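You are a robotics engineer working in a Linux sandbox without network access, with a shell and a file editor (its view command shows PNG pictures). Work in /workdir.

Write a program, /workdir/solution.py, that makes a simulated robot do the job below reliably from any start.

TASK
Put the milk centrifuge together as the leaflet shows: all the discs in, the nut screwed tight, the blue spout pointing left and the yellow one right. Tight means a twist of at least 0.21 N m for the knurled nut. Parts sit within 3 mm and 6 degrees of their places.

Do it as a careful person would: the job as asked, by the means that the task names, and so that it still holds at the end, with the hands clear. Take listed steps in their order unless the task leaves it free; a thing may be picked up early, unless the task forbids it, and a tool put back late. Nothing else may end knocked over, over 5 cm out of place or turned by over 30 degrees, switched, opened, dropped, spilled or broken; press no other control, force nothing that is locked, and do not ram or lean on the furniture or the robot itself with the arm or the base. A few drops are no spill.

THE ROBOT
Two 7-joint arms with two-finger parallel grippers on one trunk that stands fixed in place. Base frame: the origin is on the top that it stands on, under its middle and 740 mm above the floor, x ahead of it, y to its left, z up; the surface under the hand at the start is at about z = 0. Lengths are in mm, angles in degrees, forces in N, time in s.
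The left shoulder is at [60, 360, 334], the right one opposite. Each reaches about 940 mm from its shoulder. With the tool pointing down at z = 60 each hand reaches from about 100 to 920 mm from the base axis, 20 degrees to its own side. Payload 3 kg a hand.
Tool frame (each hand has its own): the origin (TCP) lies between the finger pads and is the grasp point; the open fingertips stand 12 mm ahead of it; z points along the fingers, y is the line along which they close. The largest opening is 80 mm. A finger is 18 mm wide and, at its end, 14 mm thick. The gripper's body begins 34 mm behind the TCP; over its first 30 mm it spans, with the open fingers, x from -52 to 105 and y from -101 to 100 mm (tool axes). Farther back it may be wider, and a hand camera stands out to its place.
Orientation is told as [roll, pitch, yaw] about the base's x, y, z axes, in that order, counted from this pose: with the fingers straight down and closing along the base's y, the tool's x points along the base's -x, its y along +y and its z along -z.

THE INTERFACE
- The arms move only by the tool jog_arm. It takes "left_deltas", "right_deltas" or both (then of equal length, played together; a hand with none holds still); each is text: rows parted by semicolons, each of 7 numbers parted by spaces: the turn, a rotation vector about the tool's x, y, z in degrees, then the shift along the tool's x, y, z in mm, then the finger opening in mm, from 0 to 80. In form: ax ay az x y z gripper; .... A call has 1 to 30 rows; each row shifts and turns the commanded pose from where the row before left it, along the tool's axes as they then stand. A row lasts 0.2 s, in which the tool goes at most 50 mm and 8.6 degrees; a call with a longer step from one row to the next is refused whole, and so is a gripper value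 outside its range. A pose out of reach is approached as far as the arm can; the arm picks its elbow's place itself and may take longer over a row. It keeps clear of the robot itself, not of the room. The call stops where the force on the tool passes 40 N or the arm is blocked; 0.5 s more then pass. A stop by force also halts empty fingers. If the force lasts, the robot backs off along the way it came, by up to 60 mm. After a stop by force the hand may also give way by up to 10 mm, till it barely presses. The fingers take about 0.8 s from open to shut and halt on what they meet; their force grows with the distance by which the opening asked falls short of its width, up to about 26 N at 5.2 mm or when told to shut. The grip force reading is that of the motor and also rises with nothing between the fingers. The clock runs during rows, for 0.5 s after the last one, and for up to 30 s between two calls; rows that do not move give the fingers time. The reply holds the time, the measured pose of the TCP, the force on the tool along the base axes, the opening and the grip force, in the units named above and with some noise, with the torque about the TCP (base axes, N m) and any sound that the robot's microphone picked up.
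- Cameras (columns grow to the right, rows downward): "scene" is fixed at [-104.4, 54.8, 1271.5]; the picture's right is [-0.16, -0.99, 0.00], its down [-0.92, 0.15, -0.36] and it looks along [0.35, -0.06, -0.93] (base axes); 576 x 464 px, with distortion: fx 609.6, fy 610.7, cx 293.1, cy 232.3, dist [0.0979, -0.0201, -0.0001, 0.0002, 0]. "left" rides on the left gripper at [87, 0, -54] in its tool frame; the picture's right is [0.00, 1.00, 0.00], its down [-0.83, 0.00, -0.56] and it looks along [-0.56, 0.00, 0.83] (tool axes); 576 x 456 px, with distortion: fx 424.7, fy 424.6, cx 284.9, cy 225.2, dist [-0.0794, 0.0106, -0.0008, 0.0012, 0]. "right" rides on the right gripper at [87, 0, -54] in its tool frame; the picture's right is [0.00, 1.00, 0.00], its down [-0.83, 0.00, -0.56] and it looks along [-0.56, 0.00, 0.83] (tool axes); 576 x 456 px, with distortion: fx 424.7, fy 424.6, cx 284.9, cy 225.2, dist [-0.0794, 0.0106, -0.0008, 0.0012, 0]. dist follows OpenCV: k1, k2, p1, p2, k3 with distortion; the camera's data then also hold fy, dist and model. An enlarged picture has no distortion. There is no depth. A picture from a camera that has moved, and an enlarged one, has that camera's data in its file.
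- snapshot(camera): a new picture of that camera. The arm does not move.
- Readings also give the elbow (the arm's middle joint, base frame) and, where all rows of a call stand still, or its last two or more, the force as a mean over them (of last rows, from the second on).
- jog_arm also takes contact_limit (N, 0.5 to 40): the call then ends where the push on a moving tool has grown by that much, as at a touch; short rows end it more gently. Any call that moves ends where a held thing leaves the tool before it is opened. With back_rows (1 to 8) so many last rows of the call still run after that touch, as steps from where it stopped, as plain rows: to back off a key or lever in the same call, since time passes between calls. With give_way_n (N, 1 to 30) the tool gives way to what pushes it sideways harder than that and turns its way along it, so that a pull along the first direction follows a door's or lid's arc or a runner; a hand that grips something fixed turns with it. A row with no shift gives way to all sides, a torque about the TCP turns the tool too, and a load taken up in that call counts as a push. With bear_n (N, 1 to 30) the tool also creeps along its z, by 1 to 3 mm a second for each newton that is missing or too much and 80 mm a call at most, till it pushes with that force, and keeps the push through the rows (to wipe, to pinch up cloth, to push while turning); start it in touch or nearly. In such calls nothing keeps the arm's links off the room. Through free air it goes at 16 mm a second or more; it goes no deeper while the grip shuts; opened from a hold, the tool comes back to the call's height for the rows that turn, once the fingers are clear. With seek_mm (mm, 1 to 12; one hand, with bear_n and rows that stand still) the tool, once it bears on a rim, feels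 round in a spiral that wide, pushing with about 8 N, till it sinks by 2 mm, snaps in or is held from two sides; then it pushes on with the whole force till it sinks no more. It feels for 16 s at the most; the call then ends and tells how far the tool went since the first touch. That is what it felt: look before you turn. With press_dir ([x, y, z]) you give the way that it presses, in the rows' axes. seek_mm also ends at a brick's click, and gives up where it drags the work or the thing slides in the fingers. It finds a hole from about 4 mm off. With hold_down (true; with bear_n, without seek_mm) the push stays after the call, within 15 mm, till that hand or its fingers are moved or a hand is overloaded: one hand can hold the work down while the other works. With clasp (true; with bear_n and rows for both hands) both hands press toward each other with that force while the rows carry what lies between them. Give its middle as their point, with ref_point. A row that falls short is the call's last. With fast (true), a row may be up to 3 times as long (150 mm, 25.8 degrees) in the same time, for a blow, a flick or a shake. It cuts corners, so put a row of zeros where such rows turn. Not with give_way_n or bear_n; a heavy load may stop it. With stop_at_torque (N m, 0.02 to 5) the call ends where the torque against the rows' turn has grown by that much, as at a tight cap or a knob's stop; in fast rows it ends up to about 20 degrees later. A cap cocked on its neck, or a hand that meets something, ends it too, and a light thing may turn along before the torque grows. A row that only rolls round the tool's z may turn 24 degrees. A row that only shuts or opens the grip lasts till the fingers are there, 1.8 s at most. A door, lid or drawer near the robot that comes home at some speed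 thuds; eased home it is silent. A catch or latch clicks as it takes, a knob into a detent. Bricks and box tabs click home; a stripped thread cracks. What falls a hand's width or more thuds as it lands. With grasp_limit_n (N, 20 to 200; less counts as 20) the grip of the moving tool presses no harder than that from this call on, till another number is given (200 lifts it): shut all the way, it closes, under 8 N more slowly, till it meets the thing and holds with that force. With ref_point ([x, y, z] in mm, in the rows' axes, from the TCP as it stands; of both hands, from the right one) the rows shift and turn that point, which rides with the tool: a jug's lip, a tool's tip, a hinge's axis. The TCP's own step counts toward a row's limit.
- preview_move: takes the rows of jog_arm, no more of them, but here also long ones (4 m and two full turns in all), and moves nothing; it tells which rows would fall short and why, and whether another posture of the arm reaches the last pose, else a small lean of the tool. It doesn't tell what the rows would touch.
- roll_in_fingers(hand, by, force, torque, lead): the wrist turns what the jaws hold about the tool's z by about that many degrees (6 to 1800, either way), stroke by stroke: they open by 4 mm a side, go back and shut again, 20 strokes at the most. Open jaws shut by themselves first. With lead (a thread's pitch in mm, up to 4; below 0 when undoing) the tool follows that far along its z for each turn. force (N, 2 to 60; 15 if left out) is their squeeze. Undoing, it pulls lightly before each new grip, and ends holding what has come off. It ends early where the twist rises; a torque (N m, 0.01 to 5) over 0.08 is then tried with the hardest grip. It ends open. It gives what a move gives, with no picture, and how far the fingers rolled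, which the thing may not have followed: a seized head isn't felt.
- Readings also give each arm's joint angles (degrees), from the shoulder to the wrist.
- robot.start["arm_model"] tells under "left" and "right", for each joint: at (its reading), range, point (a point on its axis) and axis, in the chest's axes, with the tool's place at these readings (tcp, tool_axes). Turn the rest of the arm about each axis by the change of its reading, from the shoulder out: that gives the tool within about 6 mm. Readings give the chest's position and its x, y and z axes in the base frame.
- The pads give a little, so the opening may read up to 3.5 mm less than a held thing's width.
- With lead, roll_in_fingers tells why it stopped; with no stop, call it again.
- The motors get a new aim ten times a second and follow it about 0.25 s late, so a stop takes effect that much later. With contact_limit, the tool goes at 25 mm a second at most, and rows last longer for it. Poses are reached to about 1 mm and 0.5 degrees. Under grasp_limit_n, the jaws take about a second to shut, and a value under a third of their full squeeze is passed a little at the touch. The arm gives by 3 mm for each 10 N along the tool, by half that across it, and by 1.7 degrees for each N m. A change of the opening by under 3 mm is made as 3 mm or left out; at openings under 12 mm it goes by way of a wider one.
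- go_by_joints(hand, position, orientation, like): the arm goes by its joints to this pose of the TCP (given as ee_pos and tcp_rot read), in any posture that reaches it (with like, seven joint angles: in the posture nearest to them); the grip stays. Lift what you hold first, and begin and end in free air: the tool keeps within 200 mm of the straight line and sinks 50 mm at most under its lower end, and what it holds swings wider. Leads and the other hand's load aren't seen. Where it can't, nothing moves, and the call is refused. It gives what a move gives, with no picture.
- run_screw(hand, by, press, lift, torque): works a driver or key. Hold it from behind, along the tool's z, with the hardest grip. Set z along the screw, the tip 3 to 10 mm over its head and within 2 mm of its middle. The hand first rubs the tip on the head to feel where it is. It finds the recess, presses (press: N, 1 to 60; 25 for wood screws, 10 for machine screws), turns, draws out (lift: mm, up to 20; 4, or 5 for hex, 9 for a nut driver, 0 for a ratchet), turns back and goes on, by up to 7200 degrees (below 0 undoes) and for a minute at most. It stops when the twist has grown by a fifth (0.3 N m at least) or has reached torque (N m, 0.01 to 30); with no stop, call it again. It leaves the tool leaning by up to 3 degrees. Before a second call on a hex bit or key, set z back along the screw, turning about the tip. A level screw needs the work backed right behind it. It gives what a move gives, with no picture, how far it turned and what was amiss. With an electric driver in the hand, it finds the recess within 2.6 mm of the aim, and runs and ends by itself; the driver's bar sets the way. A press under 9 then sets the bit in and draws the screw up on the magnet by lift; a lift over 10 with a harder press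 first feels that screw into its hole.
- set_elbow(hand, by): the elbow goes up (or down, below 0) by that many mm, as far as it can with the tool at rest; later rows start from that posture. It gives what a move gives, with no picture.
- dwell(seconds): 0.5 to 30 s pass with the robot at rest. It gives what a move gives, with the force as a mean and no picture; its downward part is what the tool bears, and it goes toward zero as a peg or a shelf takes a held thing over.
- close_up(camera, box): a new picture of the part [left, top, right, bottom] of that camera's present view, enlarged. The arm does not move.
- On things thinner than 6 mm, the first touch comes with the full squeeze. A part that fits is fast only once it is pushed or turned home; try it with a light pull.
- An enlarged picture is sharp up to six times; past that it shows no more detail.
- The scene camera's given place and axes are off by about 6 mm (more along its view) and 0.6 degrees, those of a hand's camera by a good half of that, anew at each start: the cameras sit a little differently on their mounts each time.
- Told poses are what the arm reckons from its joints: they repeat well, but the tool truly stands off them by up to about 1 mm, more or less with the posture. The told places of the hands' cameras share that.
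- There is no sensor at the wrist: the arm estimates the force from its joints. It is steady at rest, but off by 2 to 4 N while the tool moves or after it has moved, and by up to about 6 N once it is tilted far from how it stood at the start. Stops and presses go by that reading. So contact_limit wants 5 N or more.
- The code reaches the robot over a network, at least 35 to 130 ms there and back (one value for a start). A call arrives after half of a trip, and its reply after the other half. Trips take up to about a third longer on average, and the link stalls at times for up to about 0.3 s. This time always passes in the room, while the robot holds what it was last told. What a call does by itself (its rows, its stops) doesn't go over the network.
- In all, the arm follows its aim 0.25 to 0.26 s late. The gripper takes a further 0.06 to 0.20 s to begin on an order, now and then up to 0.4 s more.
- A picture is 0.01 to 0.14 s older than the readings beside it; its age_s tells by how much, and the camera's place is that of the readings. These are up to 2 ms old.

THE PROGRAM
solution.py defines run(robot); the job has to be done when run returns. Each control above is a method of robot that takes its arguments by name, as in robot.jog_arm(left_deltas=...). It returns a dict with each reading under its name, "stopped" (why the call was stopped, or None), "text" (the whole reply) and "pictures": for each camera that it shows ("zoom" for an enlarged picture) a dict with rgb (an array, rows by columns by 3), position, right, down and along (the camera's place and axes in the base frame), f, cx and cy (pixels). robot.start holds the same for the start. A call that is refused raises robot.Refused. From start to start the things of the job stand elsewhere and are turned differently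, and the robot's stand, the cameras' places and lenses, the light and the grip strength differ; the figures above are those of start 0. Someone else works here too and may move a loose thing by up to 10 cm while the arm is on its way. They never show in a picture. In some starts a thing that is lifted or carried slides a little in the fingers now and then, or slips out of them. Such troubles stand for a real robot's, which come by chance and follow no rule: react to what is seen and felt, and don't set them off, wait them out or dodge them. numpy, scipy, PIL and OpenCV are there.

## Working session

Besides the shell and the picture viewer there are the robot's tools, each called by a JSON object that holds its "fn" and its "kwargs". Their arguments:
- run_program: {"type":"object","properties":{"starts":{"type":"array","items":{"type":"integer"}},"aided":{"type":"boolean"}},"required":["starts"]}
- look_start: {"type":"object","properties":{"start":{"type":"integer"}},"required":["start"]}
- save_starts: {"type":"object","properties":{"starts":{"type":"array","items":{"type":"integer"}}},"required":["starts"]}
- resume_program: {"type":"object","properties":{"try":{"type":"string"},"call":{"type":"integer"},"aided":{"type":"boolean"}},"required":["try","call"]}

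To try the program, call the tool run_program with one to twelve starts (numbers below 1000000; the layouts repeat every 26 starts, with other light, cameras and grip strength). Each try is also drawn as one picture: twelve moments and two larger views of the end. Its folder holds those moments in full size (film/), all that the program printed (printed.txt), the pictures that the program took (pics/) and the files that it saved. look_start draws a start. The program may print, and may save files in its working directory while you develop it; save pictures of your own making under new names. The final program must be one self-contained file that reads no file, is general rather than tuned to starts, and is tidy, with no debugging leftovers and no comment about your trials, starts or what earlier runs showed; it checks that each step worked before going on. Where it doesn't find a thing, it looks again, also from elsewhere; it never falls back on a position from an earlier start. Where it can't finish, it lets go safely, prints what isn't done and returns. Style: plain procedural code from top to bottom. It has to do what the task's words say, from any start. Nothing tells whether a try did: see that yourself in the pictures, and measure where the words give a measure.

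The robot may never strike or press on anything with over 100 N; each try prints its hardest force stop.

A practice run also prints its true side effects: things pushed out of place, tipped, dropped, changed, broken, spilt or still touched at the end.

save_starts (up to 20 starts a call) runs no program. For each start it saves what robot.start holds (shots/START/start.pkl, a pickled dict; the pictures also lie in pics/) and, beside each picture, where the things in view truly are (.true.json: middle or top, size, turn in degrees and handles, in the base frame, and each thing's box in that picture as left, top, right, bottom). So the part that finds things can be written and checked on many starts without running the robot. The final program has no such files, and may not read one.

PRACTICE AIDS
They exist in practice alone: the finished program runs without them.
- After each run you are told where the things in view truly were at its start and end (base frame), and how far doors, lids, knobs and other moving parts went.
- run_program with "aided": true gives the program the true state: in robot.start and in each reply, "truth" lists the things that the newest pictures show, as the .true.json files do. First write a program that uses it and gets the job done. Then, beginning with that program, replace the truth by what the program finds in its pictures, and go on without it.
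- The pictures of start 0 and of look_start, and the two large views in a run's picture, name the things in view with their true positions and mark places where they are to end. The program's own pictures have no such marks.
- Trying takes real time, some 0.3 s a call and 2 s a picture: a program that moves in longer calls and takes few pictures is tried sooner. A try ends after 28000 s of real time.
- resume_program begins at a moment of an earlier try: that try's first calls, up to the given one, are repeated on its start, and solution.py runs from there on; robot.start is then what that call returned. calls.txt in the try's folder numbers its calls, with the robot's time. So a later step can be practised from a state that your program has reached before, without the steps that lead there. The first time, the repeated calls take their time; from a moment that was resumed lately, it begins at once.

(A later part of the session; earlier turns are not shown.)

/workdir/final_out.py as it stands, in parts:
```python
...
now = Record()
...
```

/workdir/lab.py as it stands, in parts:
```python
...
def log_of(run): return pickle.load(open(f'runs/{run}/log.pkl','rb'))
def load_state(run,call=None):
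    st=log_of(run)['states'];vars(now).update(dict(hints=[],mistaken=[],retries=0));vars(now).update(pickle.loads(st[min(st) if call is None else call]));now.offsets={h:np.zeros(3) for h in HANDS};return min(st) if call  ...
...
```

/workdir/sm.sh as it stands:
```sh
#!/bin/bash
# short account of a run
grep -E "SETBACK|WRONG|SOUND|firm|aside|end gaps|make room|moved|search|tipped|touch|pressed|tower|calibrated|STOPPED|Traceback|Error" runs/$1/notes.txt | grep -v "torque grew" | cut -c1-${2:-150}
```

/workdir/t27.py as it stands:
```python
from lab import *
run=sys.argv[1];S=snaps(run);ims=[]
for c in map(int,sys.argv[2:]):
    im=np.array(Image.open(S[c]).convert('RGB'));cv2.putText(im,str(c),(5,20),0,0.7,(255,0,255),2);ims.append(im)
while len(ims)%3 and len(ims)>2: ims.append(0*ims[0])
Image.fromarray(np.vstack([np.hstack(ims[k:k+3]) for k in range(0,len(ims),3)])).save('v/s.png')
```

```bash
cd /workdir; for s in 7 13 3; do echo "== $s"; ./sm.sh 024_start$s; done; grep -n -B14 -A28 "SETBACK" runs/024_start13/notes.txt | cut -c1-170
```

```text
== 7
13|18|16 calibrated left 4 [-3.9 -0.2  2.9 -0.   0.2  0.  -0.7 -0.8] 0.42 [ 310.3 -200.1]
30|43|37 calibrated right 4 [-3.  -4.4 -4.  -0.   0.1 -0.1 -1.1 -1.9] 0.42 [ 310.  -200.2]
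84|144|171 aside disc [560.  279.9  -0. ] 0.00 88.92
99|164|193 SETBACK the ring is not where it was
102|168|196 search [413.6 289.8] ['ring'] [('ring', array([373.3, 359.9,   0. ]), 0.59)]
325|432|527    tipped [-2.6 -0.9  0. ]
484|628|866 aside nut [440.   -0.1   0. ] 90.00 85.83
599|805|1168    firm at 5.50 [0.09, 0.08, -0.26]
606|812|1243    firm at 10.60 [-0.11, 0.23, -0.07]
821|1086|1638 touch 8.30 [0.4, -1.8, -2.4]
822|1088|1647 pressed [1.  0.9 0.4] [-2.6, -3.4, 29.1] 0.00
825|1093|1654 touch 0.60 [0.5, 0.2, -1.4]
835|1108|1668 tower 4 [ -0.3  -2.4 185.8] 0.38 [array([-0.3, -2.5]), array([-0.3, -2.1]), array([-0.6, -2.7]), array([ 0.1, -2.9])]
858|1139|1709 tower 4 [ -0.5   0.5 185.8] 0.35 [array([-0.2,  0.2]), array([-0.7,  1.1]), array([-0.9,  0.4]), array([-0.1,  0.2])]
== 13
13|20|17 calibrated left 4 [ 3.5 -5.4  7.7 -0.1  0.1 -0.1  1.3  1.5] 0.42 [310.2  -0.2]
30|45|39 calibrated right 4 [-1.4 -0.4  3.4 -0.3 -0.3  0.1  1.3  0.1] 0.43 [310.4   0.2]
497|681|886    firm at 93.40 [-0.21, -0.13, -0.14]
512|708|947    firm at 98.80 [0.04, -0.08, -0.23]
519|716|1036    firm at 2.90 [-0.27, -0.31, -0.6]
526|723|1120    firm at 2.70 [0.06, 0.22, -0.53]
548|756|1190 aside blue spout [540.  339.8   0. ] -90.00 88.15
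569|785|1222 SETBACK the fingers do not get down to the blue spout
688|937|1399 STOPPED go_by_joints stopped (right hand): the held thing left the tool; the commanded pose is now the measured one
688|937|1399 SOUND heard: thud
688|937|1399 SETBACK the right arm was stopped on its way: stopped (right hand): the held thing left the tool; the commanded pose is now the measured 
691|941|1403 search [384.4 -93.5] ['float'] [('float', array([357.1, -97.6,   0. ]), 0.41)]
713|980|1445 aside float [ 280.  -220.2    0. ] 30.00 67.27
713|980|1445    end gaps [ 96.3 -10.9  62.6  63.   35.2  63. ]
830|1126|1638 touch 7.70 [0.4, 1.9, 0.0]
831|1128|1644 pressed [ 1.4 -0.8  0.6] [-1.4, 7.5, 30.1] 0.00
837|1135|1652 touch 0.80 [0.9, 2.1, 1.8]
847|1150|1666 tower 4 [ -0.3   2.5 186. ] 0.32 [array([-0.7,  2.7]), array([0.3, 2.3]), array([-0.5,  3.1]), array([-0.7,  2.2])]
868|1178|1700 tower 4 [ -0.3   0.6 186. ] 0.34 [array([-0.4,  1.1]), array([0.2, 0.5]), array([-0.6,  1.2]), array([-0.7,  0.2])]
== 3
19|30|24 calibrated left 4 [-2.5 -1.2  7.9 -0.1  0.2 -0.  -0.  -1. ] 0.36 [310.7 -99.9]
37|59|49 calibrated right 4 [ 0.5  0.7 -5.3 -0.2  0.1  0.1 -0.3  0.2] 0.39 [309.9 -99.8]
524|703|933    firm at 196.60 [-0.19, 0.07, -0.25]
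531|712|1017    firm at 2.70 [-0.09, -0.24, -0.18]
538|720|1080    firm at 2.50 [-0.26, -0.03, -0.47]
560|752|1134 aside blue spout [600.  260.1   0. ] 60.00 88.32
767|996|1445 touch 7.40 [-1.2, -0.8, 2.5]
768|998|1451 pressed [0.5 1.1 0.5] [-4.3, -3.3, 29.6] 0.00
771|1003|1458 touch 0.40 [-0.6, -2.0, 2.3]
781|1018|1474 tower 4 [ -1.4  -0.6 186.3] 0.27 [array([-1.9, -0.8]), array([-1.6,  0.1]), array([-1.7, -1.1]), array([-0.5, -1.2])]
804|1048|1511 tower 4 [ -0.5   0.3 186.2] 0.27 [array([-0.7, -0.2]), array([-0.8,  1.1]), array([-0.9, -0.2]), array([0.2, 0. ])]
341-545|752|1184 gripped [ -0.7 -46.5  48.2] [ 0.9 -0.5  0.4] 0.52 free [ 0.   0.  -0.1] [-0.1 -0.1  0.1] 0.53
342-548|756|1189 in hand blue spout same 0.56 slid 0.54 [-0.7 -0.3  1. ] [ 0.2 -0.7 -0. ] 2.50
343-548|756|1190 aside blue spout [540.  339.8   0. ] -90.00 88.15
344-552|762|1200 in hand blue spout same 0.56 slid 0.58 [-0.6 -0.1  1. ] [-0.  -0.7  0. ] 2.50
345-555|767|1206    lower stopped in row 7 (left hand): the force on the tool changed  3.17
346-560|774|1212    review blue spout 0.51 0.67
347-560|774|1212 plan blue spout left [ 26.1  17.  -12.7 138.7   8.7  25.   96. ] pitch 0 span 21 94.78 72.08
348-564|779|1217 measured blue spout [541.3 340.3   0.6] [0.2 0.9 0.6] tilt 0.35 0.50
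349-564|779|1217    level [541.3 340.8  -0.1] 0.51
350-566|780|1218 measured blue spout [541.2 340.8  -0.4] [-0.1  0.  -0.3] tilt 0.80 0.54
351-566|780|1218    level [541.4 340.3  -0.3] 0.51
352-568|784|1221    lower stopped in row 10 (left hand): the force on the tool changed 19.00
353-569|785|1222    lower stopped in row 2 (left hand): the force on the tool changed  18.40
354-569|785|1222 down [ 0.2 -0.8 18.4] [-0.3, 1.4, -0.9]
355:569|785|1222 SETBACK the fingers do not get down to the blue spout
356-570|787|1223 ===== blue spout
357-572|791|1228    review blue spout 0.53 0.83
358-572|791|1228 plan blue spout right [ 52.9  61.9  -1.6  56.7   1.6  61.4 -39. ] pitch 0 span 21 93.63 73.13
359-579|801|1236 measured blue spout [541.1 340.6   0. ] [-0.3  0.3  0.3] tilt 0.26 0.47
360-579|801|1236    level [541.  340.3  -0.1] 0.45
361-581|802|1238 measured blue spout [541.1 340.6  -0.9] [ 0.   0.4 -0.8] tilt 0.28 0.51
362-581|802|1238    level [541.1 340.4  -0.3] 0.45
363-584|807|1242    lower  1.03
364-584|807|1242 down [0.1 0.2 1. ] [-0.1, 0.3, 2.0]
365-585|809|1244 shut 20.80 42.90 [0.4, 0.2, 1.1]
366-586|809|1245 gripped [-83.5   0.7  26.9] [-0.8 -0.5 -0.2] 0.59 free [-0.5 -1.1  1.6] [0.5 0.5 0.5] 0.62
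367-589|812|1249 in hand blue spout same 0.66 slid 0.69 [-0.1 -1.6  1.3] [0.7 0.6 0.8] 20.80
368-589|812|1249 place blue spout [ -21.8   20.4   83.4  132.7  -27.8   48.1 -189. ] 47.22
369-592|818|1259 in hand blue spout same 0.72 slid 0.75 [-0.1 -1.7  1.3] [0.5 0.6 0.9] 20.80
370-594|820|1262 in hand blue spout same 0.64 slid 0.68 [ 0.4 -0.8  1.1] [0.3 0.7 0.4] 20.80
371-594|820|1262 under [  0.   0. 148.] 0.00
372-599|826|1271    lower stopped in row 4 (right hand): the force on the tool changed 2.15
373-599|826|1271 lowered [ 0.3 -0.1 -0.3] home 0.00 [0.3, -1.1, 1.6]
374-603|830|1275 seated blue spout [-0.3  0.8  0.5] tilt 0.40 yaw -0.60 0.47
375-603|830|1275    level [-0.4  0.7 -0.1] 0.45
376-603|830|1275 RIGHT
377-603|830|1275 ===== yellow spout
378-608|843|1286    review yellow spout 0.51 0.85
379-608|843|1286 plan yellow spout left [ 38.4  78.2  68.4  64.1 -69.5  76.5  36. ] pitch 0 span 3.40 74.03 99
380-612|848|1291 measured yellow spout [ 232.3 -392.2   -0.2] [ 0.9  0.4 -0.2] tilt 0.23 0.45
381-612|848|1291    level [ 232.3 -392.3   -0.2] 0.44
382-614|850|1292 measured yellow spout [ 232.4 -392.2    0. ] [0.1 0.1 0.2] tilt 0.30 0.44
383-614|850|1293    level [ 232.4 -392.4    0. ] 0.38
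--
421-670|918|1377    review float 0.42 1.99
422-670|918|1377 plan float right [ 30.6   8.8   0.3 154.1  -0.2  17.1   1. ] pitch 0 span 50 98.80 45.92
423-674|923|1381 measured float [ 411.3 -149.4   -0. ] [-0.5  0.2 -0. ] tilt 0.19 0.60
424-674|923|1381    level [ 411.3 -149.4   -0. ] 0.59
425-676|924|1382 measured float [ 411.2 -149.9   -0.5] [-0.1 -0.4 -0.5] tilt 0.09 0.58
426-676|924|1382    level [ 411.1 -149.9   -0.4] 0.57
427-681|930|1386    lower  -0.13
428-681|930|1386 down [-0.1 -0.7 -0.1] [1.4, 1.6, 1.5]
429-682|931|1388 shut 47.70 43.10 [1.4, 1.5, 2.0]
430-683|931|1389 gripped [-0.2  0.1 19.1] [ 0.1 -0.6 -0.2] 0.58 free [-0.1  0.   0.1] [-0. -0.  0.] 0.59
431-686|934|1395 in hand float same 0.57 slid 0.58 [-0.2  0.   0.1] [-0.1 -0.   0. ] 47.70
432-686|934|1395 place float [ 34.8 -11.8  20.6 146.    5.4  45.2  -9. ] 55.27
433-688|937|1399 STOPPED go_by_joints stopped (right hand): the held thing left the tool; the commanded pose is now the measured one
434-688|937|1399 SOUND heard: thud
435:688|937|1399 SETBACK the right arm was stopped on its way: stopped (right hand): the held thing left the tool; the commanded pose is now the measured one
436-689|939|1400 ===== float
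437-691|941|1403 search [384.4 -93.5] ['float'] [('float', array([357.1, -97.6,   0. ]), 0.41)]
438-694|955|1421    review tap 0.61 1.05
439-694|955|1421    review float 0.44 0.39
440-694|955|1421 plan float right [-54.   45.8  68.6 161.3  -2.2   3.7  86. ] pitch 42 span 50 -180.72 -15.40
441-701|967|1431 measured float [357.2 -96.7   0.3] [0.  0.8 0.3] tilt 0.35 0.63
442-701|967|1431    level [357.2 -96.7   0.1] 0.62
443-703|969|1433 measured float [357.3 -97.   -0.2] [ 0.1 -0.3 -0.3] tilt 0.60 0.52
444-703|969|1433    level [357.3 -96.8  -0.1] 0.51
445-708|975|1437    lower  0.02
446-708|975|1437 down [-0.3 -0.5  0. ] [-2.5, -1.0, 1.6]
447-709|977|1439 shut 47.90 43.10 [-2.5, -0.9, 1.9]
448-710|977|1440 gripped [-13.4  -0.   17.5] [-0.4 -0.  -0. ] 0.50 free [-0.1 -0.1 -0.2] [ 0.3 -0.9 -0. ] 0.53
449-713|980|1445 in hand float same 0.49 slid 0.49 [ 0.  -0.   0.1] [ 0.2  0.2 -0. ] 47.90
450-713|980|1445 aside float [ 280.  -220.2    0. ] 30.00 67.27
451-713|980|1445    end gaps [ 96.3 -10.9  62.6  63.   35.2  63. ]
452-714|984|1451 refused right [-103.3   42.8  131.   159.7   14.5   38.    97.2] [-65.4   0.   81.1 158.2  29.1  69.5  62.6]
453-715|985|1454 refused right [-85.   20.1 106.9 158.7  23.4  54.5  78.5] [-65.4   0.   81.1 158.2  29.1  69.5  62.6]
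454-720|992|1464 in hand float same 0.48 slid 0.52 [ 0.2 -0.1  0.2] [ 0.4  0.8 -0. ] 47.90
455-723|997|1470    lower stopped in row 8 (right hand): the force on the tool changed 2.73
456-731|1010|1482    review tap 0.58 0.24
457-731|1010|1482    review float 0.38 0.42
458-731|1010|1482 plan float left [ 66.2  33.    3.  111.2  -2.8  35.8  -4. ] pitch 0 span 50 96.43 57.93
459-735|1016|1486 measured float [ 281.4 -220.     0.2] [0.7 0.2 0.2] tilt 0.26 0.59
460-735|1016|1486    level [ 281.4 -220.2    0. ] 0.58
461-737|1017|1488 measured float [ 281.3 -219.8   -0.4] [-0.1  0.4 -0.4] tilt 0.22 0.58
462-737|1017|1488    level [ 281.3 -219.8   -0.3] 0.56
463-740|1021|1491    lower  0.39
```

View /workdir/runs/024_start13/film.png

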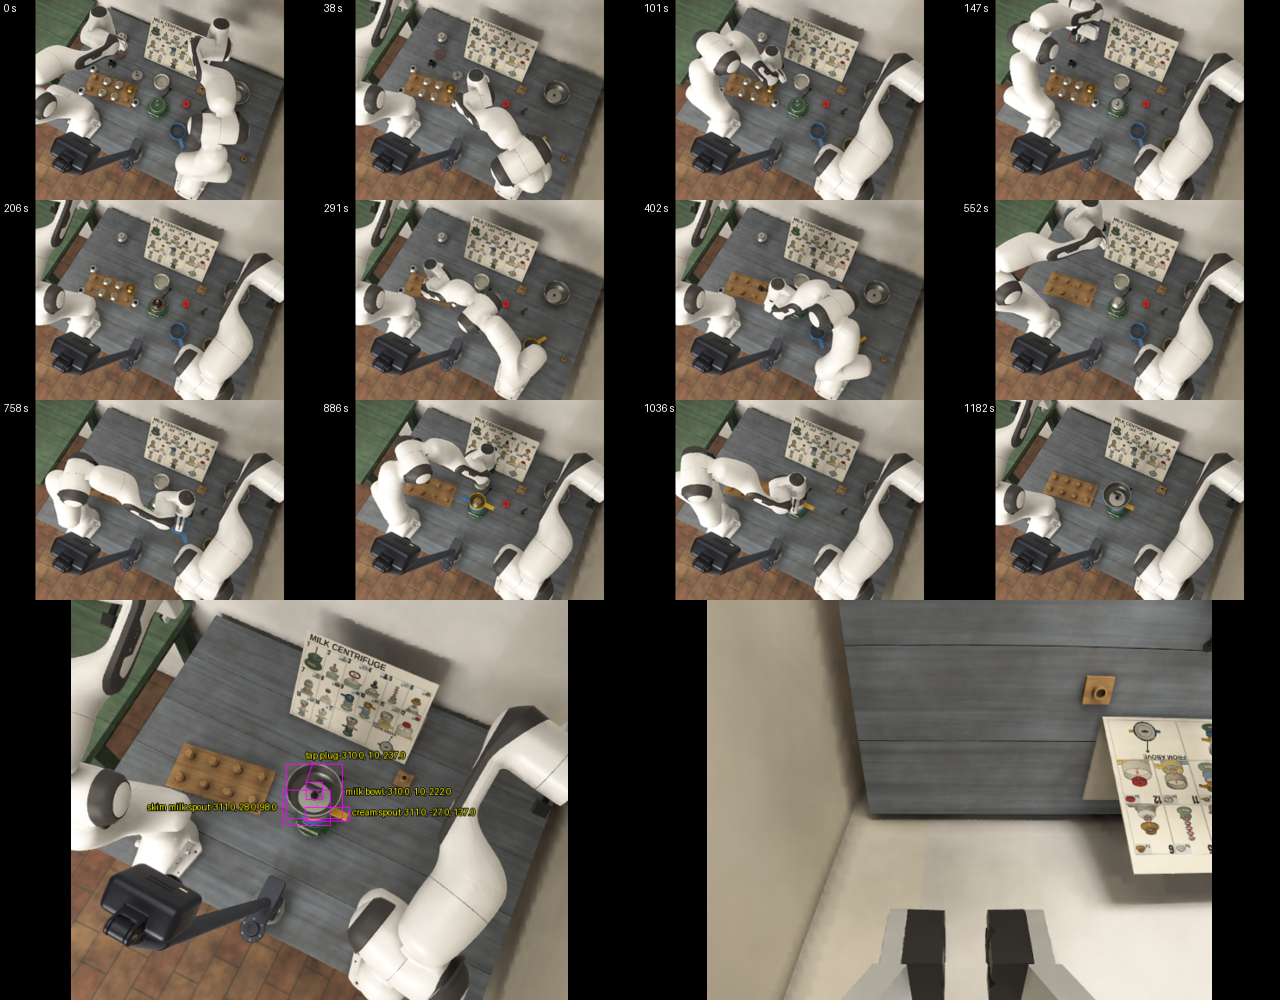

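```bash
cd /workdir && grep -E "^ *(56[4-9]|570|68[6-9]) " runs/024_start13/calls.txt | cut -c1-420; python3 - <<'E'
from lab import *
load_state('024_start13')
print(now.limits.T)
for v in log_of('024_start13')['views']:
    if v['call'] in (564,566,686): print(v)
E
python3 t27.py 024_start13 560 564 566 691; ls runs/024_start13/film
```

```text
564 779.5 s snapshot
565 780.5 s jog_arm
566 780.6 s snapshot
567 781.5 s jog_arm
568 784.0 s jog_arm
569 785.1 s jog_arm
570 787.1 s jog_arm
686 934.5 s snapshot
687 936.1 s go_by_joints
688 937.4 s go_by_joints
689 939.4 s jog_arm
[[-164.  -99. -164.    6. -164.  -33. -209.]
 [ 164.   99.  164.  174.  164.  179.  119.]]
{'call': 564, 'camera': 'left', 'width': 36.6, 'joints': array([ 25.1,  16.9, -11.7, 138.8,   7.8,  24.8,  96.7]), 'place': array([540.9, 255.1,  92. ])}
{'call': 566, 'camera': 'left', 'width': 36.6, 'joints': array([ 24. ,  20.8, -10.5, 138. ,   9.8,  21.7,  95.4]), 'place': array([542.1, 256.8,  67.4])}
{'call': 686, 'camera': 'right', 'width': 47.7, 'joints': array([ 29.7,   8.7,   1.1, 154.2,  -1.6,  17.2,   2. ]), 'place': array([ 410.3, -150.4,   83.7])}
00_0s.png
01_38s.png
02_101s.png
03_147s.png
04_206s.png
05_291s.png
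06_402s.png
07_552s.png
08_758s.png
09_886s.png
10_1036s.png
11_1182s.png
```

View /workdir/v/s.png

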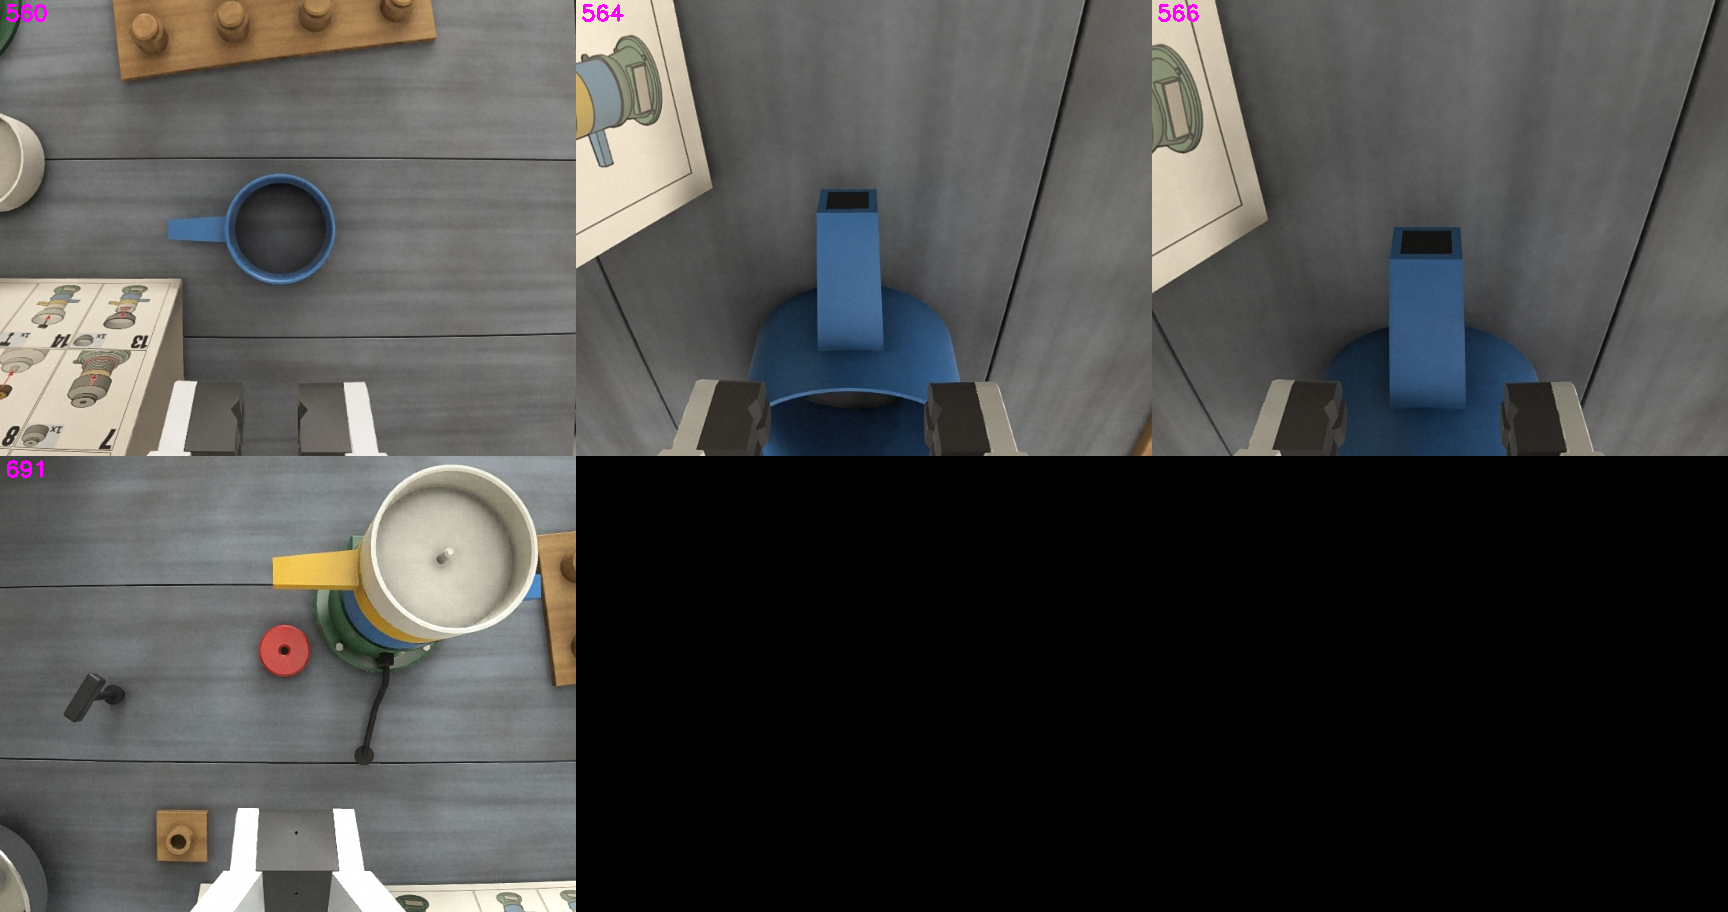

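{"fn": "run_program", "kwargs": {"starts": [5,6,8,14,15,16,17,18,19,0,2,4]}}

```text
start 5: the program ran to its end; ended at 1072 s after 855 calls; force stops 0; side effects: none; picture: runs/025_start5/film.png
truly, at the start (base frame, mm): bowl base middle [462.0, 275.0, 28.0], turned 99.0 degrees; rubber ring middle [447.0, 658.0, 4.0], turned -20.0 degrees; feed cone middle [585.0, 485.0, 24.0], turned -61.0 degrees; cone disc middle [236.0, 545.0, 25.0], turned -86.0 degrees; cone disc middle [242.0, 463.0, 25.0], turned -86.0 degrees; cone disc middle [248.0, 381.0, 25.0], turned -86.0 degrees; cone disc middle [294.0, 185.0, 12.0], turned 109.0 degrees; cone disc middle [318.0, 550.0, 25.0], turned -86.0 degrees; cone disc middle [324.0, 469.0, 25.0], turned -86.0 degrees; cone disc middle [378.0, 365.0, 13.0], turned -171.0 degrees; brass top disc middle [408.0, 172.0, 11.0], turned 153.0 degrees; bowl hood middle [470.0, 485.0, 26.0], turned -124.0 degrees; skim milk spout middle [218.0, -92.0, 26.0], turned -102.0 degrees; cream spout middle [265.0, -319.0, 19.0], turned -73.0 degrees; float chamber middle [416.0, -95.0, 21.0], turned -64.0 degrees; red float middle [302.0, -451.0, 8.0], turned -8.0 degrees
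truly, at the end (base frame, mm): skim milk spout middle [310.0, 128.0, 98.0], turned -90.0 degrees; cream spout middle [309.0, 72.0, 137.0], turned -92.0 degrees; milk bowl middle [311.0, 100.0, 222.0], turned -9.0 degrees; tap plug middle [311.0, 99.0, 237.0], turned -90.0 degrees
missing []
Setback: the tap has slipped.
The centrifuge is put together.

start 6: the program did not end by itself; ended at 58 s after 38 calls; force stops 0; side effects: none; picture: runs/025_start6/film.png
truly, at the start (base frame, mm): bowl base middle [560.0, 225.0, 28.0], turned 164.0 degrees; rubber ring middle [628.0, 561.0, 4.0], turned 160.0 degrees; feed cone middle [515.0, -28.0, 24.0], turned -148.0 degrees; cone disc middle [276.0, 360.0, 7.0], turned 59.0 degrees; cone disc middle [355.0, 284.0, 25.0], turned -85.0 degrees; cone disc middle [362.0, 203.0, 25.0], turned -85.0 degrees; cone disc middle [423.0, 454.0, 25.0], turned -85.0 degrees; cone disc middle [430.0, 373.0, 25.0], turned -85.0 degrees; cone disc middle [437.0, 291.0, 25.0], turned -85.0 degrees; brass top disc middle [444.0, 209.0, 29.0], turned -85.0 degrees; bowl hood middle [627.0, 334.0, 26.0], turned 27.0 degrees; skim milk spout middle [199.0, -81.0, 26.0], turned 175.0 degrees; cream spout middle [230.0, -283.0, 19.0], turned -171.0 degrees; float chamber middle [385.0, -119.0, 21.0], turned -84.0 degrees; red float middle [462.0, -437.0, 8.0], turned 5.0 degrees; milk bowl middle [460.0, -294.0, 36.0], turned -88.0 degrees
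truly, at the end (base frame, mm): bowl base middle [560.0, 225.0, 28.0], turned 164.0 degrees; rubber ring middle [628.0, 561.0, 4.0], turned 160.0 degrees; feed cone middle [515.0, -28.0, 24.0], turned -148.0 degrees; cone disc middle [204.0, 477.0, 7.0], turned 93.0 degrees; cone disc middle [276.0, 360.0, 7.0], turned 59.0 degrees; cone disc middle [355.0, 284.0, 25.0], turned -85.0 degrees; cone disc middle [362.0, 203.0, 25.0], turned -85.0 degrees; cone disc middle [423.0, 454.0, 25.0], turned -85.0 degrees; cone disc middle [430.0, 373.0, 25.0], turned -85.0 degrees; cone disc middle [437.0, 291.0, 25.0], turned -85.0 degrees; brass top disc middle [444.0, 209.0, 29.0], turned -85.0 degrees; bowl hood middle [627.0, 334.0, 26.0], turned 27.0 degrees; skim milk spout middle [199.0, -81.0, 26.0], turned 175.0 degrees; cream spout middle [230.0, -283.0, 19.0], turned -171.0 degrees; float chamber middle [385.0, -119.0, 21.0], turned -84.0 degrees; red float middle [462.0, -437.0, 8.0], turned 5.0 degrees

start 8: the program ran to its end; ended at 996 s after 773 calls; force stops 0; side effects: none; picture: runs/025_start8/film.png
truly, at the start (base frame, mm): bowl base middle [532.0, 13.0, 28.0], turned -166.0 degrees; rubber ring middle [526.0, 162.0, 4.0], turned -12.0 degrees; feed cone middle [587.0, 397.0, 24.0], turned -51.0 degrees; cone disc middle [219.0, 391.0, 7.0], turned 29.0 degrees; cone disc middle [194.0, 282.0, 7.0], turned 43.0 degrees; cone disc middle [293.0, 260.0, 25.0], turned -90.0 degrees; cone disc middle [293.0, 178.0, 25.0], turned -90.0 degrees; cone disc middle [374.0, 424.0, 25.0], turned -90.0 degrees; cone disc middle [374.0, 342.0, 25.0], turned -90.0 degrees; cone disc middle [375.0, 260.0, 25.0], turned -90.0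 degrees; brass top disc middle [415.0, 108.0, 11.0], turned -16.0 degrees; bowl hood middle [518.0, 268.0, 26.0], turned 156.0 degrees; skim milk spout middle [204.0, -240.0, 26.0], turned -169.0 degrees; cream spout middle [281.0, -424.0, 19.0], turned 83.0 degrees; float chamber middle [388.0, -170.0, 21.0], turned -97.0 degrees; red float middle [421.0, -545.0, 8.0], turned -4.0 degrees
truly, at the end (base frame, mm): skim milk spout middle [310.0, 28.0, 98.0], turned -91.0 degrees; cream spout middle [310.0, -27.0, 137.0], turned -91.0 degrees; float chamber middle [309.0, 0.0, 171.0], turned -68.0 degrees; red float middle [309.0, 1.0, 177.0], turned 85.0 degrees; milk bowl middle [309.0, -1.0, 222.0], turned -72.0 degrees; tap plug middle [310.0, 0.0, 237.0], turned 89.0 degrees
missing []
The centrifuge is put together.

start 14: the program ran to its end; ended at 1000 s after 778 calls; force stops 0; side effects: none; picture: runs/025_start14/film.png
truly, at the start (base frame, mm): bowl base middle [418.0, 52.0, 28.0], turned -45.0 degrees; rubber ring middle [522.0, 164.0, 4.0], turned 102.0 degrees; feed cone middle [519.0, 41.0, 24.0], turned 95.0 degrees; cone disc middle [355.0, 499.0, 7.0], turned -116.0 degrees; cone disc middle [277.0, 324.0, 25.0], turned -92.0 degrees; cone disc middle [275.0, 242.0, 25.0], turned -92.0 degrees; cone disc middle [273.0, 160.0, 25.0], turned -92.0 degrees; cone disc middle [483.0, 390.0, 7.0], turned -141.0 degrees; cone disc middle [359.0, 322.0, 25.0], turned -92.0 degrees; cone disc middle [357.0, 240.0, 25.0], turned -92.0 degrees; brass top disc middle [355.0, 158.0, 29.0], turned -92.0 degrees; bowl hood middle [509.0, 300.0, 26.0], turned 0.0 degrees; skim milk spout middle [284.0, -184.0, 26.0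], turned -83.0 degrees; cream spout middle [218.0, -369.0, 19.0], turned -76.0 degrees; float chamber middle [433.0, -166.0, 21.0], turned -91.0 degrees; red float middle [513.0, -451.0, 8.0], turned -10.0 degrees
truly, at the end (base frame, mm): skim milk spout middle [310.0, 28.0, 98.0], turned -90.0 degrees; cream spout middle [310.0, -28.0, 137.0], turned -92.0 degrees; float chamber middle [310.0, 0.0, 171.0], turned -62.0 degrees; milk bowl middle [309.0, 0.0, 222.0], turned -91.0 degrees; tap plug middle [310.0, 1.0, 237.0], turned 90.0 degrees
missing []
The centrifuge is put together.

start 15: the program ran to its end; ended at 869 s after 652 calls; force stops 0; side effects: none; picture: runs/025_start15/film.png
truly, at the start (base frame, mm): bowl base middle [494.0, -168.0, 28.0], turned 103.0 degrees; rubber ring middle [459.0, 442.0, 4.0], turned -74.0 degrees; feed cone middle [537.0, 240.0, 24.0], turned -114.0 degrees; cone disc middle [229.0, 335.0, 7.0], turned -146.0 degrees; cone disc middle [211.0, 189.0, 7.0], turned 56.0 degrees; cone disc middle [299.0, 149.0, 25.0], turned -90.0 degrees; cone disc middle [299.0, 67.0, 25.0], turned -90.0 degrees; cone disc middle [381.0, 313.0, 25.0], turned -90.0 degrees; cone disc middle [381.0, 231.0, 25.0], turned -90.0 degrees; cone disc middle [381.0, 149.0, 25.0], turned -90.0 degrees; brass top disc middle [381.0, 67.0, 29.0], turned -90.0 degrees; bowl hood middle [662.0, 246.0, 26.0], turned 26.0 degrees; skim milk spout middle [193.0, -244.0, 26.0], turned 26.0 degrees; cream spout middle [181.0, -550.0, 19.0], turned 56.0 degrees; float chamber middle [697.0, -433.0, 21.0], turned 29.0 degrees; tap plug middle [558.0, -14.0, 41.0], turned -70.0 degrees
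truly, at the end (base frame, mm): bowl base middle [310.0, -100.0, 110.0], turned 137.0 degrees; bowl hood middle [310.0, -100.0, 122.0], turned -34.0 degrees; skim milk spout middle [193.0, -244.0, 26.0], turned 26.0 degrees; float chamber middle [697.0, -433.0, 21.0], turned 29.0 degrees; red float middle [445.0, -607.0, 8.0], turned 85.0 degrees; milk bowl middle [421.0, -470.0, 36.0], turned -96.0 degrees; tap plug middle [558.0, -14.0, 41.0], turned -70.0 degrees; knurled nut middle [103.0, 258.0, 15.0], turned -11.0 degrees
missing []
Setback: the disc has slipped.
512|650|1184 SOUND heard: thud
Setback: the nut does not get tight.
Setback: the nut is not to be found.
Setback: the nut is not to be found.
Setback: the nut is not to be found.
Setback: the nut is not to be found.
Setback: the nut is not to be found.
Setback: the nut is not to be found.
Not done: nut, blue spout, yellow spout, chamber, float, tank, tap, pressing the tap home, centring the tank.

start 16: the program ran to its end; ended at 1051 s after 804 calls; force stops 0; side effects: none; picture: runs/025_start16/film.png
truly, at the start (base frame, mm): bowl base middle [474.0, 185.0, 28.0], turned -138.0 degrees; rubber ring middle [469.0, 518.0, 4.0], turned 135.0 degrees; feed cone middle [641.0, 470.0, 24.0], turned -66.0 degrees; cone disc middle [232.0, 381.0, 25.0], turned -88.0 degrees; cone disc middle [235.0, 299.0, 25.0], turned -88.0 degrees; cone disc middle [238.0, 217.0, 25.0], turned -88.0 degrees; cone disc middle [208.0, 65.0, 7.0], turned -126.0 degrees; cone disc middle [475.0, 382.0, 7.0], turned -20.0 degrees; cone disc middle [317.0, 301.0, 25.0], turned -88.0 degrees; cone disc middle [320.0, 219.0, 25.0], turned -88.0 degrees; brass top disc middle [414.0, 63.0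, 11.0], turned -19.0 degrees; bowl hood middle [642.0, 369.0, 26.0], turned -60.0 degrees; skim milk spout middle [226.0, -169.0, 26.0], turned 8.0 degrees; float chamber middle [390.0, -149.0, 21.0], turned -58.0 degrees; red float middle [335.0, -563.0, 8.0], turned -157.0 degrees; milk bowl middle [591.0, -387.0, 36.0], turned 21.0 degrees
truly, at the end (base frame, mm): skim milk spout middle [311.0, 27.0, 98.0], turned -90.0 degrees; cream spout middle [310.0, -27.0, 137.0], turned -91.0 degrees; float chamber middle [310.0, 0.0, 171.0], turned -27.0 degrees; red float middle [310.0, 2.0, 177.0], turned -1.0 degrees; milk bowl middle [310.0, 0.0, 222.0], turned -7.0 degrees; tap plug middle [310.0, 1.0, 237.0], turned -91.0 degrees
missing []
Setback: the cone has slipped.
The centrifuge is put together.

start 17: the program ran to its end; ended at 1036 s after 794 calls; force stops 0; side effects: none; picture: runs/025_start17/film.png
truly, at the start (base frame, mm): bowl base middle [517.0, 155.0, 28.0], turned -73.0 degrees; rubber ring middle [345.0, 635.0, 4.0], turned -13.0 degrees; feed cone middle [236.0, 336.0, 24.0], turned 93.0 degrees; cone disc middle [194.0, 488.0, 7.0], turned 180.0 degrees; cone disc middle [333.0, 429.0, 25.0], turned -92.0 degrees; cone disc middle [330.0, 348.0, 25.0], turned -92.0 degrees; cone disc middle [328.0, 266.0, 25.0], turned -92.0 degrees; cone disc middle [417.0, 509.0, 25.0], turned -92.0 degrees; cone disc middle [415.0, 427.0, 25.0], turned -92.0 degrees; cone disc middle [412.0, 345.0, 25.0], turned -92.0 degrees; brass top disc middle [410.0, 263.0, 29.0], turned -92.0 degrees; bowl hood middle [551.0, 403.0, 26.0], turned -42.0 degrees; skim milk spout middle [237.0, -62.0, 26.0], turned 114.0 degrees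; cream spout middle [200.0, -324.0, 19.0], turned -103.0 degrees; float chamber middle [435.0, -84.0, 21.0], turned 177.0 degrees; milk bowl middle [629.0, -268.0, 36.0], turned 84.0 degrees
truly, at the end (base frame, mm): skim milk spout middle [310.0, 129.0, 98.0], turned -90.0 degrees; cream spout middle [310.0, 72.0, 137.0], turned -91.0 degrees; milk bowl middle [310.0, 100.0, 222.0], turned 145.0 degrees; tap plug middle [311.0, 100.0, 237.0], turned 90.0 degrees
missing []
Setback: the tank is not where it was.
The centrifuge is put together.

start 18: the program ran to its end; ended at 1151 s after 874 calls; force stops 0; side effects: none; picture: runs/025_start18/film.png
truly, at the start (base frame, mm): bowl base middle [518.0, -66.0, 28.0], turned -32.0 degrees; rubber ring middle [608.0, 144.0, 4.0], turned -145.0 degrees; feed cone middle [535.0, -204.0, 24.0], turned 173.0 degrees; cone disc middle [144.0, 215.0, 7.0], turned -105.0 degrees; cone disc middle [169.0, 77.0, 11.0], turned 34.0 degrees; cone disc middle [185.0, -40.0, 12.0], turned -64.0 degrees; cone disc middle [248.0, -126.0, 12.0], turned 78.0 degrees; cone disc middle [300.0, 180.0, 25.0], turned -85.0 degrees; cone disc middle [307.0, 99.0, 25.0], turned -85.0 degrees; cone disc middle [314.0, 17.0, 25.0], turned -85.0 degrees; brass top disc middle [321.0, -65.0, 29.0], turned -85.0 degrees; bowl hood middle [388.0, 314.0, 26.0], turned 88.0 degrees; skim milk spout middle [241.0, -373.0, 26.0], turned -10.0 degrees; float chamber middle [432.0, -368.0, 21.0], turned -120.0 degrees; red float middle [573.0, -513.0, 8.0], turned 67.0 degrees; milk bowl middle [442.0, -542.0, 36.0], turned -5.0 degrees
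truly, at the end (base frame, mm): skim milk spout middle [310.0, -171.0, 98.0], turned -89.0 degrees; cream spout middle [310.0, -227.0, 137.0], turned -88.0 degrees; float chamber middle [309.0, -200.0, 171.0], turned -121.0 degrees; red float middle [309.0, -199.0, 177.0], turned 38.0 degrees; milk bowl middle [310.0, -200.0, 222.0], turned -3.0 degrees; tap plug middle [311.0, -200.0, 237.0], turned -90.0 degrees
missing []
Setback: the tap has slipped.
The centrifuge is put together.

start 19: the program ran to its end; ended at 1207 s after 883 calls; force stops 0; side effects: none; picture: runs/025_start19/film.png
truly, at the start (base frame, mm): bowl base middle [546.0, 81.0, 28.0], turned -103.0 degrees; rubber ring middle [639.0, 324.0, 4.0], turned 11.0 degrees; feed cone middle [639.0, 146.0, 24.0], turned -87.0 degrees; cone disc middle [219.0, 272.0, 7.0], turned -18.0 degrees; cone disc middle [352.0, 235.0, 25.0], turned -90.0 degrees; cone disc middle [352.0, 153.0, 25.0], turned -90.0 degrees; cone disc middle [352.0, 71.0, 25.0], turned -90.0 degrees; cone disc middle [433.0, 318.0, 25.0], turned -90.0 degrees; cone disc middle [434.0, 236.0, 25.0], turned -90.0 degrees; cone disc middle [434.0, 154.0, 25.0], turned -90.0 degrees; brass top disc middle [434.0, 72.0, 29.0], turned -90.0 degrees; bowl hood middle [334.0, 436.0, 26.0], turned 180.0 degrees; skim milk spout middle [122.0, -191.0, 26.0], turned -11.0 degrees; cream spout middle [236.0, -428.0, 19.0], turned 175.0 degrees; float chamber middle [483.0, -58.0, 21.0], turned -6.0 degrees; red float middle [467.0, -625.0, 8.0], turned 81.0 degrees
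truly, at the end (base frame, mm): bowl hood middle [310.0, -100.0, 122.0], turned -120.0 degrees; skim milk spout middle [311.0, -73.0, 98.0], turned -90.0 degrees; cream spout middle [310.0, -126.0, 136.0], turned -89.0 degrees; float chamber middle [483.0, -58.0, 21.0], turned -6.0 degrees; red float middle [467.0, -625.0, 8.0], turned 81.0 degrees; milk bowl middle [460.0, -430.0, 36.0], turned -90.0 degrees; tap plug middle [346.0, -326.0, 41.0], turned 168.0 degrees; knurled nut middle [310.0, -100.0, 155.0], turned 2.0 degrees
missing []
Setback: the hood is not where it was.
Setback: the yellow spout has slipped.
Setback: the yellow spout is not to be found.
Setback: the yellow spout is not to be found.
Setback: the yellow spout is not to be found.
Setback: the yellow spout is not to be found.
Setback: the yellow spout is not to be found.
Setback: the yellow spout is not to be found.
Not done: yellow spout, chamber, float, tank, tap, pressing the tap home, centring the tank.

start 0: the program ran to its end; ended at 1050 s after 811 calls; force stops 1, the hardest at 40 N; side effects: none; picture: runs/025_start0/film.png
truly, at the start (base frame, mm): bowl base middle [509.0, 10.0, 28.0], turned 114.0 degrees; rubber ring middle [609.0, 452.0, 4.0], turned 42.0 degrees; feed cone middle [534.0, 328.0, 24.0], turned -1.0 degrees; cone disc middle [215.0, 288.0, 7.0], turned 165.0 degrees; cone disc middle [299.0, 231.0, 25.0], turned -90.0 degrees; cone disc middle [299.0, 149.0, 25.0], turned -90.0 degrees; cone disc middle [259.0, 22.0, 11.0], turned 141.0 degrees; cone disc middle [381.0, 313.0, 25.0], turned -90.0 degrees; cone disc middle [381.0, 231.0, 25.0], turned -90.0 degrees; cone disc middle [381.0, 149.0, 25.0], turned -90.0 degrees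; brass top disc middle [397.0, -3.0, 11.0], turned -42.0 degrees; bowl hood middle [558.0, 218.0, 26.0], turned -132.0 degrees; skim milk spout middle [207.0, -313.0, 26.0], turned -69.0 degrees; cream spout middle [205.0, -540.0, 19.0], turned -143.0 degrees; float chamber middle [445.0, -184.0, 21.0], turned -143.0 degrees; red float middle [616.0, -504.0, 8.0], turned 138.0 degrees
truly, at the end (base frame, mm): skim milk spout middle [310.0, -73.0, 98.0], turned -90.0 degrees; cream spout middle [310.0, -129.0, 137.0], turned -88.0 degrees; milk bowl middle [309.0, -100.0, 222.0], turned -54.0 degrees; tap plug middle [310.0, -100.0, 237.0], turned 90.0 degrees
missing []
The fingers slip on the seated nut: it is as tight as the hardest grip makes it.
Setback: the blue spout is not where it was.
The centrifuge is put together.

start 2: the program ran to its end; ended at 1022 s after 821 calls; force stops 0; side effects: none; picture: runs/025_start2/film.png
truly, at the start (base frame, mm): bowl base middle [521.0, 61.0, 28.0], turned 174.0 degrees; rubber ring middle [432.0, 502.0, 4.0], turned -95.0 degrees; feed cone middle [568.0, 224.0, 24.0], turned -85.0 degrees; cone disc middle [249.0, 401.0, 12.0], turned 0.0 degrees; cone disc middle [290.0, 298.0, 25.0], turned -95.0 degrees; cone disc middle [283.0, 216.0, 25.0], turned -95.0 degrees; cone disc middle [277.0, 135.0, 25.0], turned -95.0 degrees; cone disc middle [378.0, 373.0, 25.0], turned -95.0 degrees; cone disc middle [371.0, 291.0, 25.0], turned -95.0 degrees; cone disc middle [365.0, 210.0, 25.0], turned -95.0 degrees; brass top disc middle [391.0, 55.0, 11.0], turned 77.0 degrees; bowl hood middle [622.0, 388.0, 26.0], turned 70.0 degrees; skim milk spout middle [151.0, -188.0, 26.0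], turned -129.0 degrees; cream spout middle [282.0, -369.0, 19.0], turned 7.0 degrees; float chamber middle [409.0, -185.0, 21.0], turned 29.0 degrees; red float middle [381.0, -562.0, 8.0], turned -164.0 degrees
truly, at the end (base frame, mm): bowl hood middle [310.0, 0.0, 122.0], turned 5.0 degrees; skim milk spout middle [309.0, 29.0, 98.0], turned -90.0 degrees; cream spout middle [310.0, -27.0, 137.0], turned -90.0 degrees; float chamber middle [309.0, 1.0, 171.0], turned 26.0 degrees; red float middle [310.0, 2.0, 177.0], turned -74.0 degrees; milk bowl middle [310.0, 0.0, 222.0], turned -6.0 degrees; tap plug middle [310.0, 0.0, 237.0], turned 89.0 degrees; knurled nut middle [310.0, 0.0, 155.0], turned 167.0 degrees
missing []
Setback: the ring is not where it was.
Setback: the disc has slipped.
The centrifuge is put together.

start 4: the program ran to its end; ended at 1005 s after 792 calls; force stops 0; side effects: none; picture: runs/025_start4/film.png
truly, at the start (base frame, mm): bowl base middle [472.0, 63.0, 28.0], turned 89.0 degrees; rubber ring middle [630.0, 335.0, 4.0], turned 98.0 degrees; feed cone middle [575.0, 196.0, 24.0], turned -56.0 degrees; cone disc middle [263.0, 406.0, 25.0], turned -85.0 degrees; cone disc middle [270.0, 324.0, 25.0], turned -85.0 degrees; cone disc middle [278.0, 243.0, 25.0], turned -85.0 degrees; cone disc middle [332.0, 38.0, 11.0], turned -101.0 degrees; cone disc middle [344.0, 413.0, 25.0], turned -85.0 degrees; cone disc middle [352.0, 332.0, 25.0], turned -85.0 degrees; cone disc middle [360.0, 250.0, 25.0], turned -85.0 degrees; brass top disc middle [367.0, 168.0, 29.0], turned -85.0 degrees; bowl hood middle [486.0, 311.0, 26.0], turned 131.0 degrees; skim milk spout middle [139.0, -156.0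, 26.0], turned -71.0 degrees; cream spout middle [370.0, -376.0, 19.0], turned -79.0 degrees; float chamber middle [456.0, -126.0, 21.0], turned 107.0 degrees; red float middle [641.0, -603.0, 8.0], turned -122.0 degrees
truly, at the end (base frame, mm): bowl hood middle [310.0, -50.0, 122.0], turned 70.0 degrees; skim milk spout middle [311.0, -22.0, 98.0], turned -90.0 degrees; cream spout middle [311.0, -78.0, 137.0], turned -90.0 degrees; float chamber middle [310.0, -51.0, 171.0], turned 135.0 degrees; milk bowl middle [310.0, -50.0, 222.0], turned 57.0 degrees; tap plug middle [310.0, -50.0, 237.0], turned 90.0 degrees; knurled nut middle [310.0, -50.0, 155.0], turned 80.0 degrees
missing []
The centrifuge is put together.
```

```bash
cd /workdir; echo; cat runs/025_start6/printed.txt; tail -5 runs/025_start6/calls.txt; ls runs/025_start6; cat runs/025_start6/notes.txt | cut -c1-200; free -m; for s in 15 19 0; do echo "== $s"; ./sm.sh 025_start$s | grep -v "search\|not to be found"; done
```

```text
34 52.4 s snapshot
35 54.9 s go_by_joints
36 54.9 s snapshot
37 58.2 s go_by_joints
38 58.3 s snapshot
calls.txt
film
film.png
notes.txt
pics
printed.txt
solution.py
13|20|19 calibrated left 4 [-0.6 -4.6  1.4 -0.1  0.4  0.  -0.2  1.2] 0.42 [309.5  50.4]
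30|45|43 calibrated right 4 [ 3.1 -3.6  6.6 -0.2 -0.3  0.3 -0.4  0.3] 0.37 [309.2  49.7]
38|58|57 machine yaw 0.50 leaflet [593.2  26.6] 0.22
38|58|59 wood [392.6 328.3] [158.3 318.5] 4.84
38|58|59 wood [ 544. -148.] [52. 52.] 90.00
               total        used        free      shared  buff/cache   available
Mem:            3984         287        3781          13          80        3697
Swap:              0           0           0
== 15
19|30|28 calibrated left 4 [-2.7 -0.7  2.2 -0.1 -0.1  0.1 -0.9 -0.8] 0.42 [ 310. -100.]
36|56|56 calibrated right 4 [-0.6 -2.2  2.6 -0.  -0.   0.1 -0.  -0.4] 0.39 [ 310.2 -100. ]
366|473|883 SETBACK the disc has slipped
367|475|886 aside disc [520. 240.   0.] -30.00 82.59
512|650|1184 SOUND heard: thud
519|660|1193 SETBACK the nut does not get tight
== 19
13|17|17 calibrated left 4 [-1.1  3.3  7.4  0.1 -0.3  0.2  0.2 -2.1] 0.40 [ 310.1 -100.4]
30|42|42 calibrated right 4 [-0.7 -1.5  1.5 -0.3 -0.   0.2  0.4 -0.1] 0.42 [ 310. -100.]
120|180|508    end gaps [167.6  -8.4  62.  157.8  31.4 186. ]
392|490|968 SETBACK the hood is not where it was
525|670|1268    firm at 8.10 [-0.23, -0.26, -0.28]
532|677|1335    firm at 14.40 [-0.12, -0.03, 0.0]
555|708|1401 aside blue spout [620.  279.6   0. ] -150.00 88.29
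622|798|1521 SETBACK the yellow spout has slipped
== 0
13|17|18 calibrated left 4 [ 0.4  0.1  0.6 -0.  -0.1 -0.1  0.1 -0.2] 0.42 [ 310.  -100.3]
30|42|42 calibrated right 4 [-1.4  3.2 -1.5 -0.2 -0.  -0.1  1.3  0.4] 0.43 [ 309.8 -100.1]
388|490|955 STOPPED jog_arm stopped in row 5 (left hand): the force on the tool passed its limit at 40 N (the readings are from after the 
495|628|1505    firm at 76.00 [0.2, 0.17, 0.15]
525|692|1928 SETBACK the blue spout is not where it was
548|728|1964 aside blue spout [580.  259.7   0. ] 180.00 86.50
768|992|2290 touch 8.50 [0.5, -1.0, 2.1]
769|994|2299 pressed [0.4 0.9 0.3] [-2.4, -2.1, 28.9] 0.00
774|1000|2310 touch 0.60 [1.3, -0.8, 0.5]
784|1015|2327 tower 4 [ -0.2  -2.8 186. ] 0.35 [array([-0.5, -2.9]), array([-0.2, -2.4]), array([-0.4, -3.1]), array([ 0.4, -3. ])]
808|1046|2374 tower 4 [ -0.9   0.  185.9] 0.34 [array([-0.8,  0.2]), array([-1. ,  0.4]), array([-1.2, -0.3]), array([-0.4, -0.3])]
```

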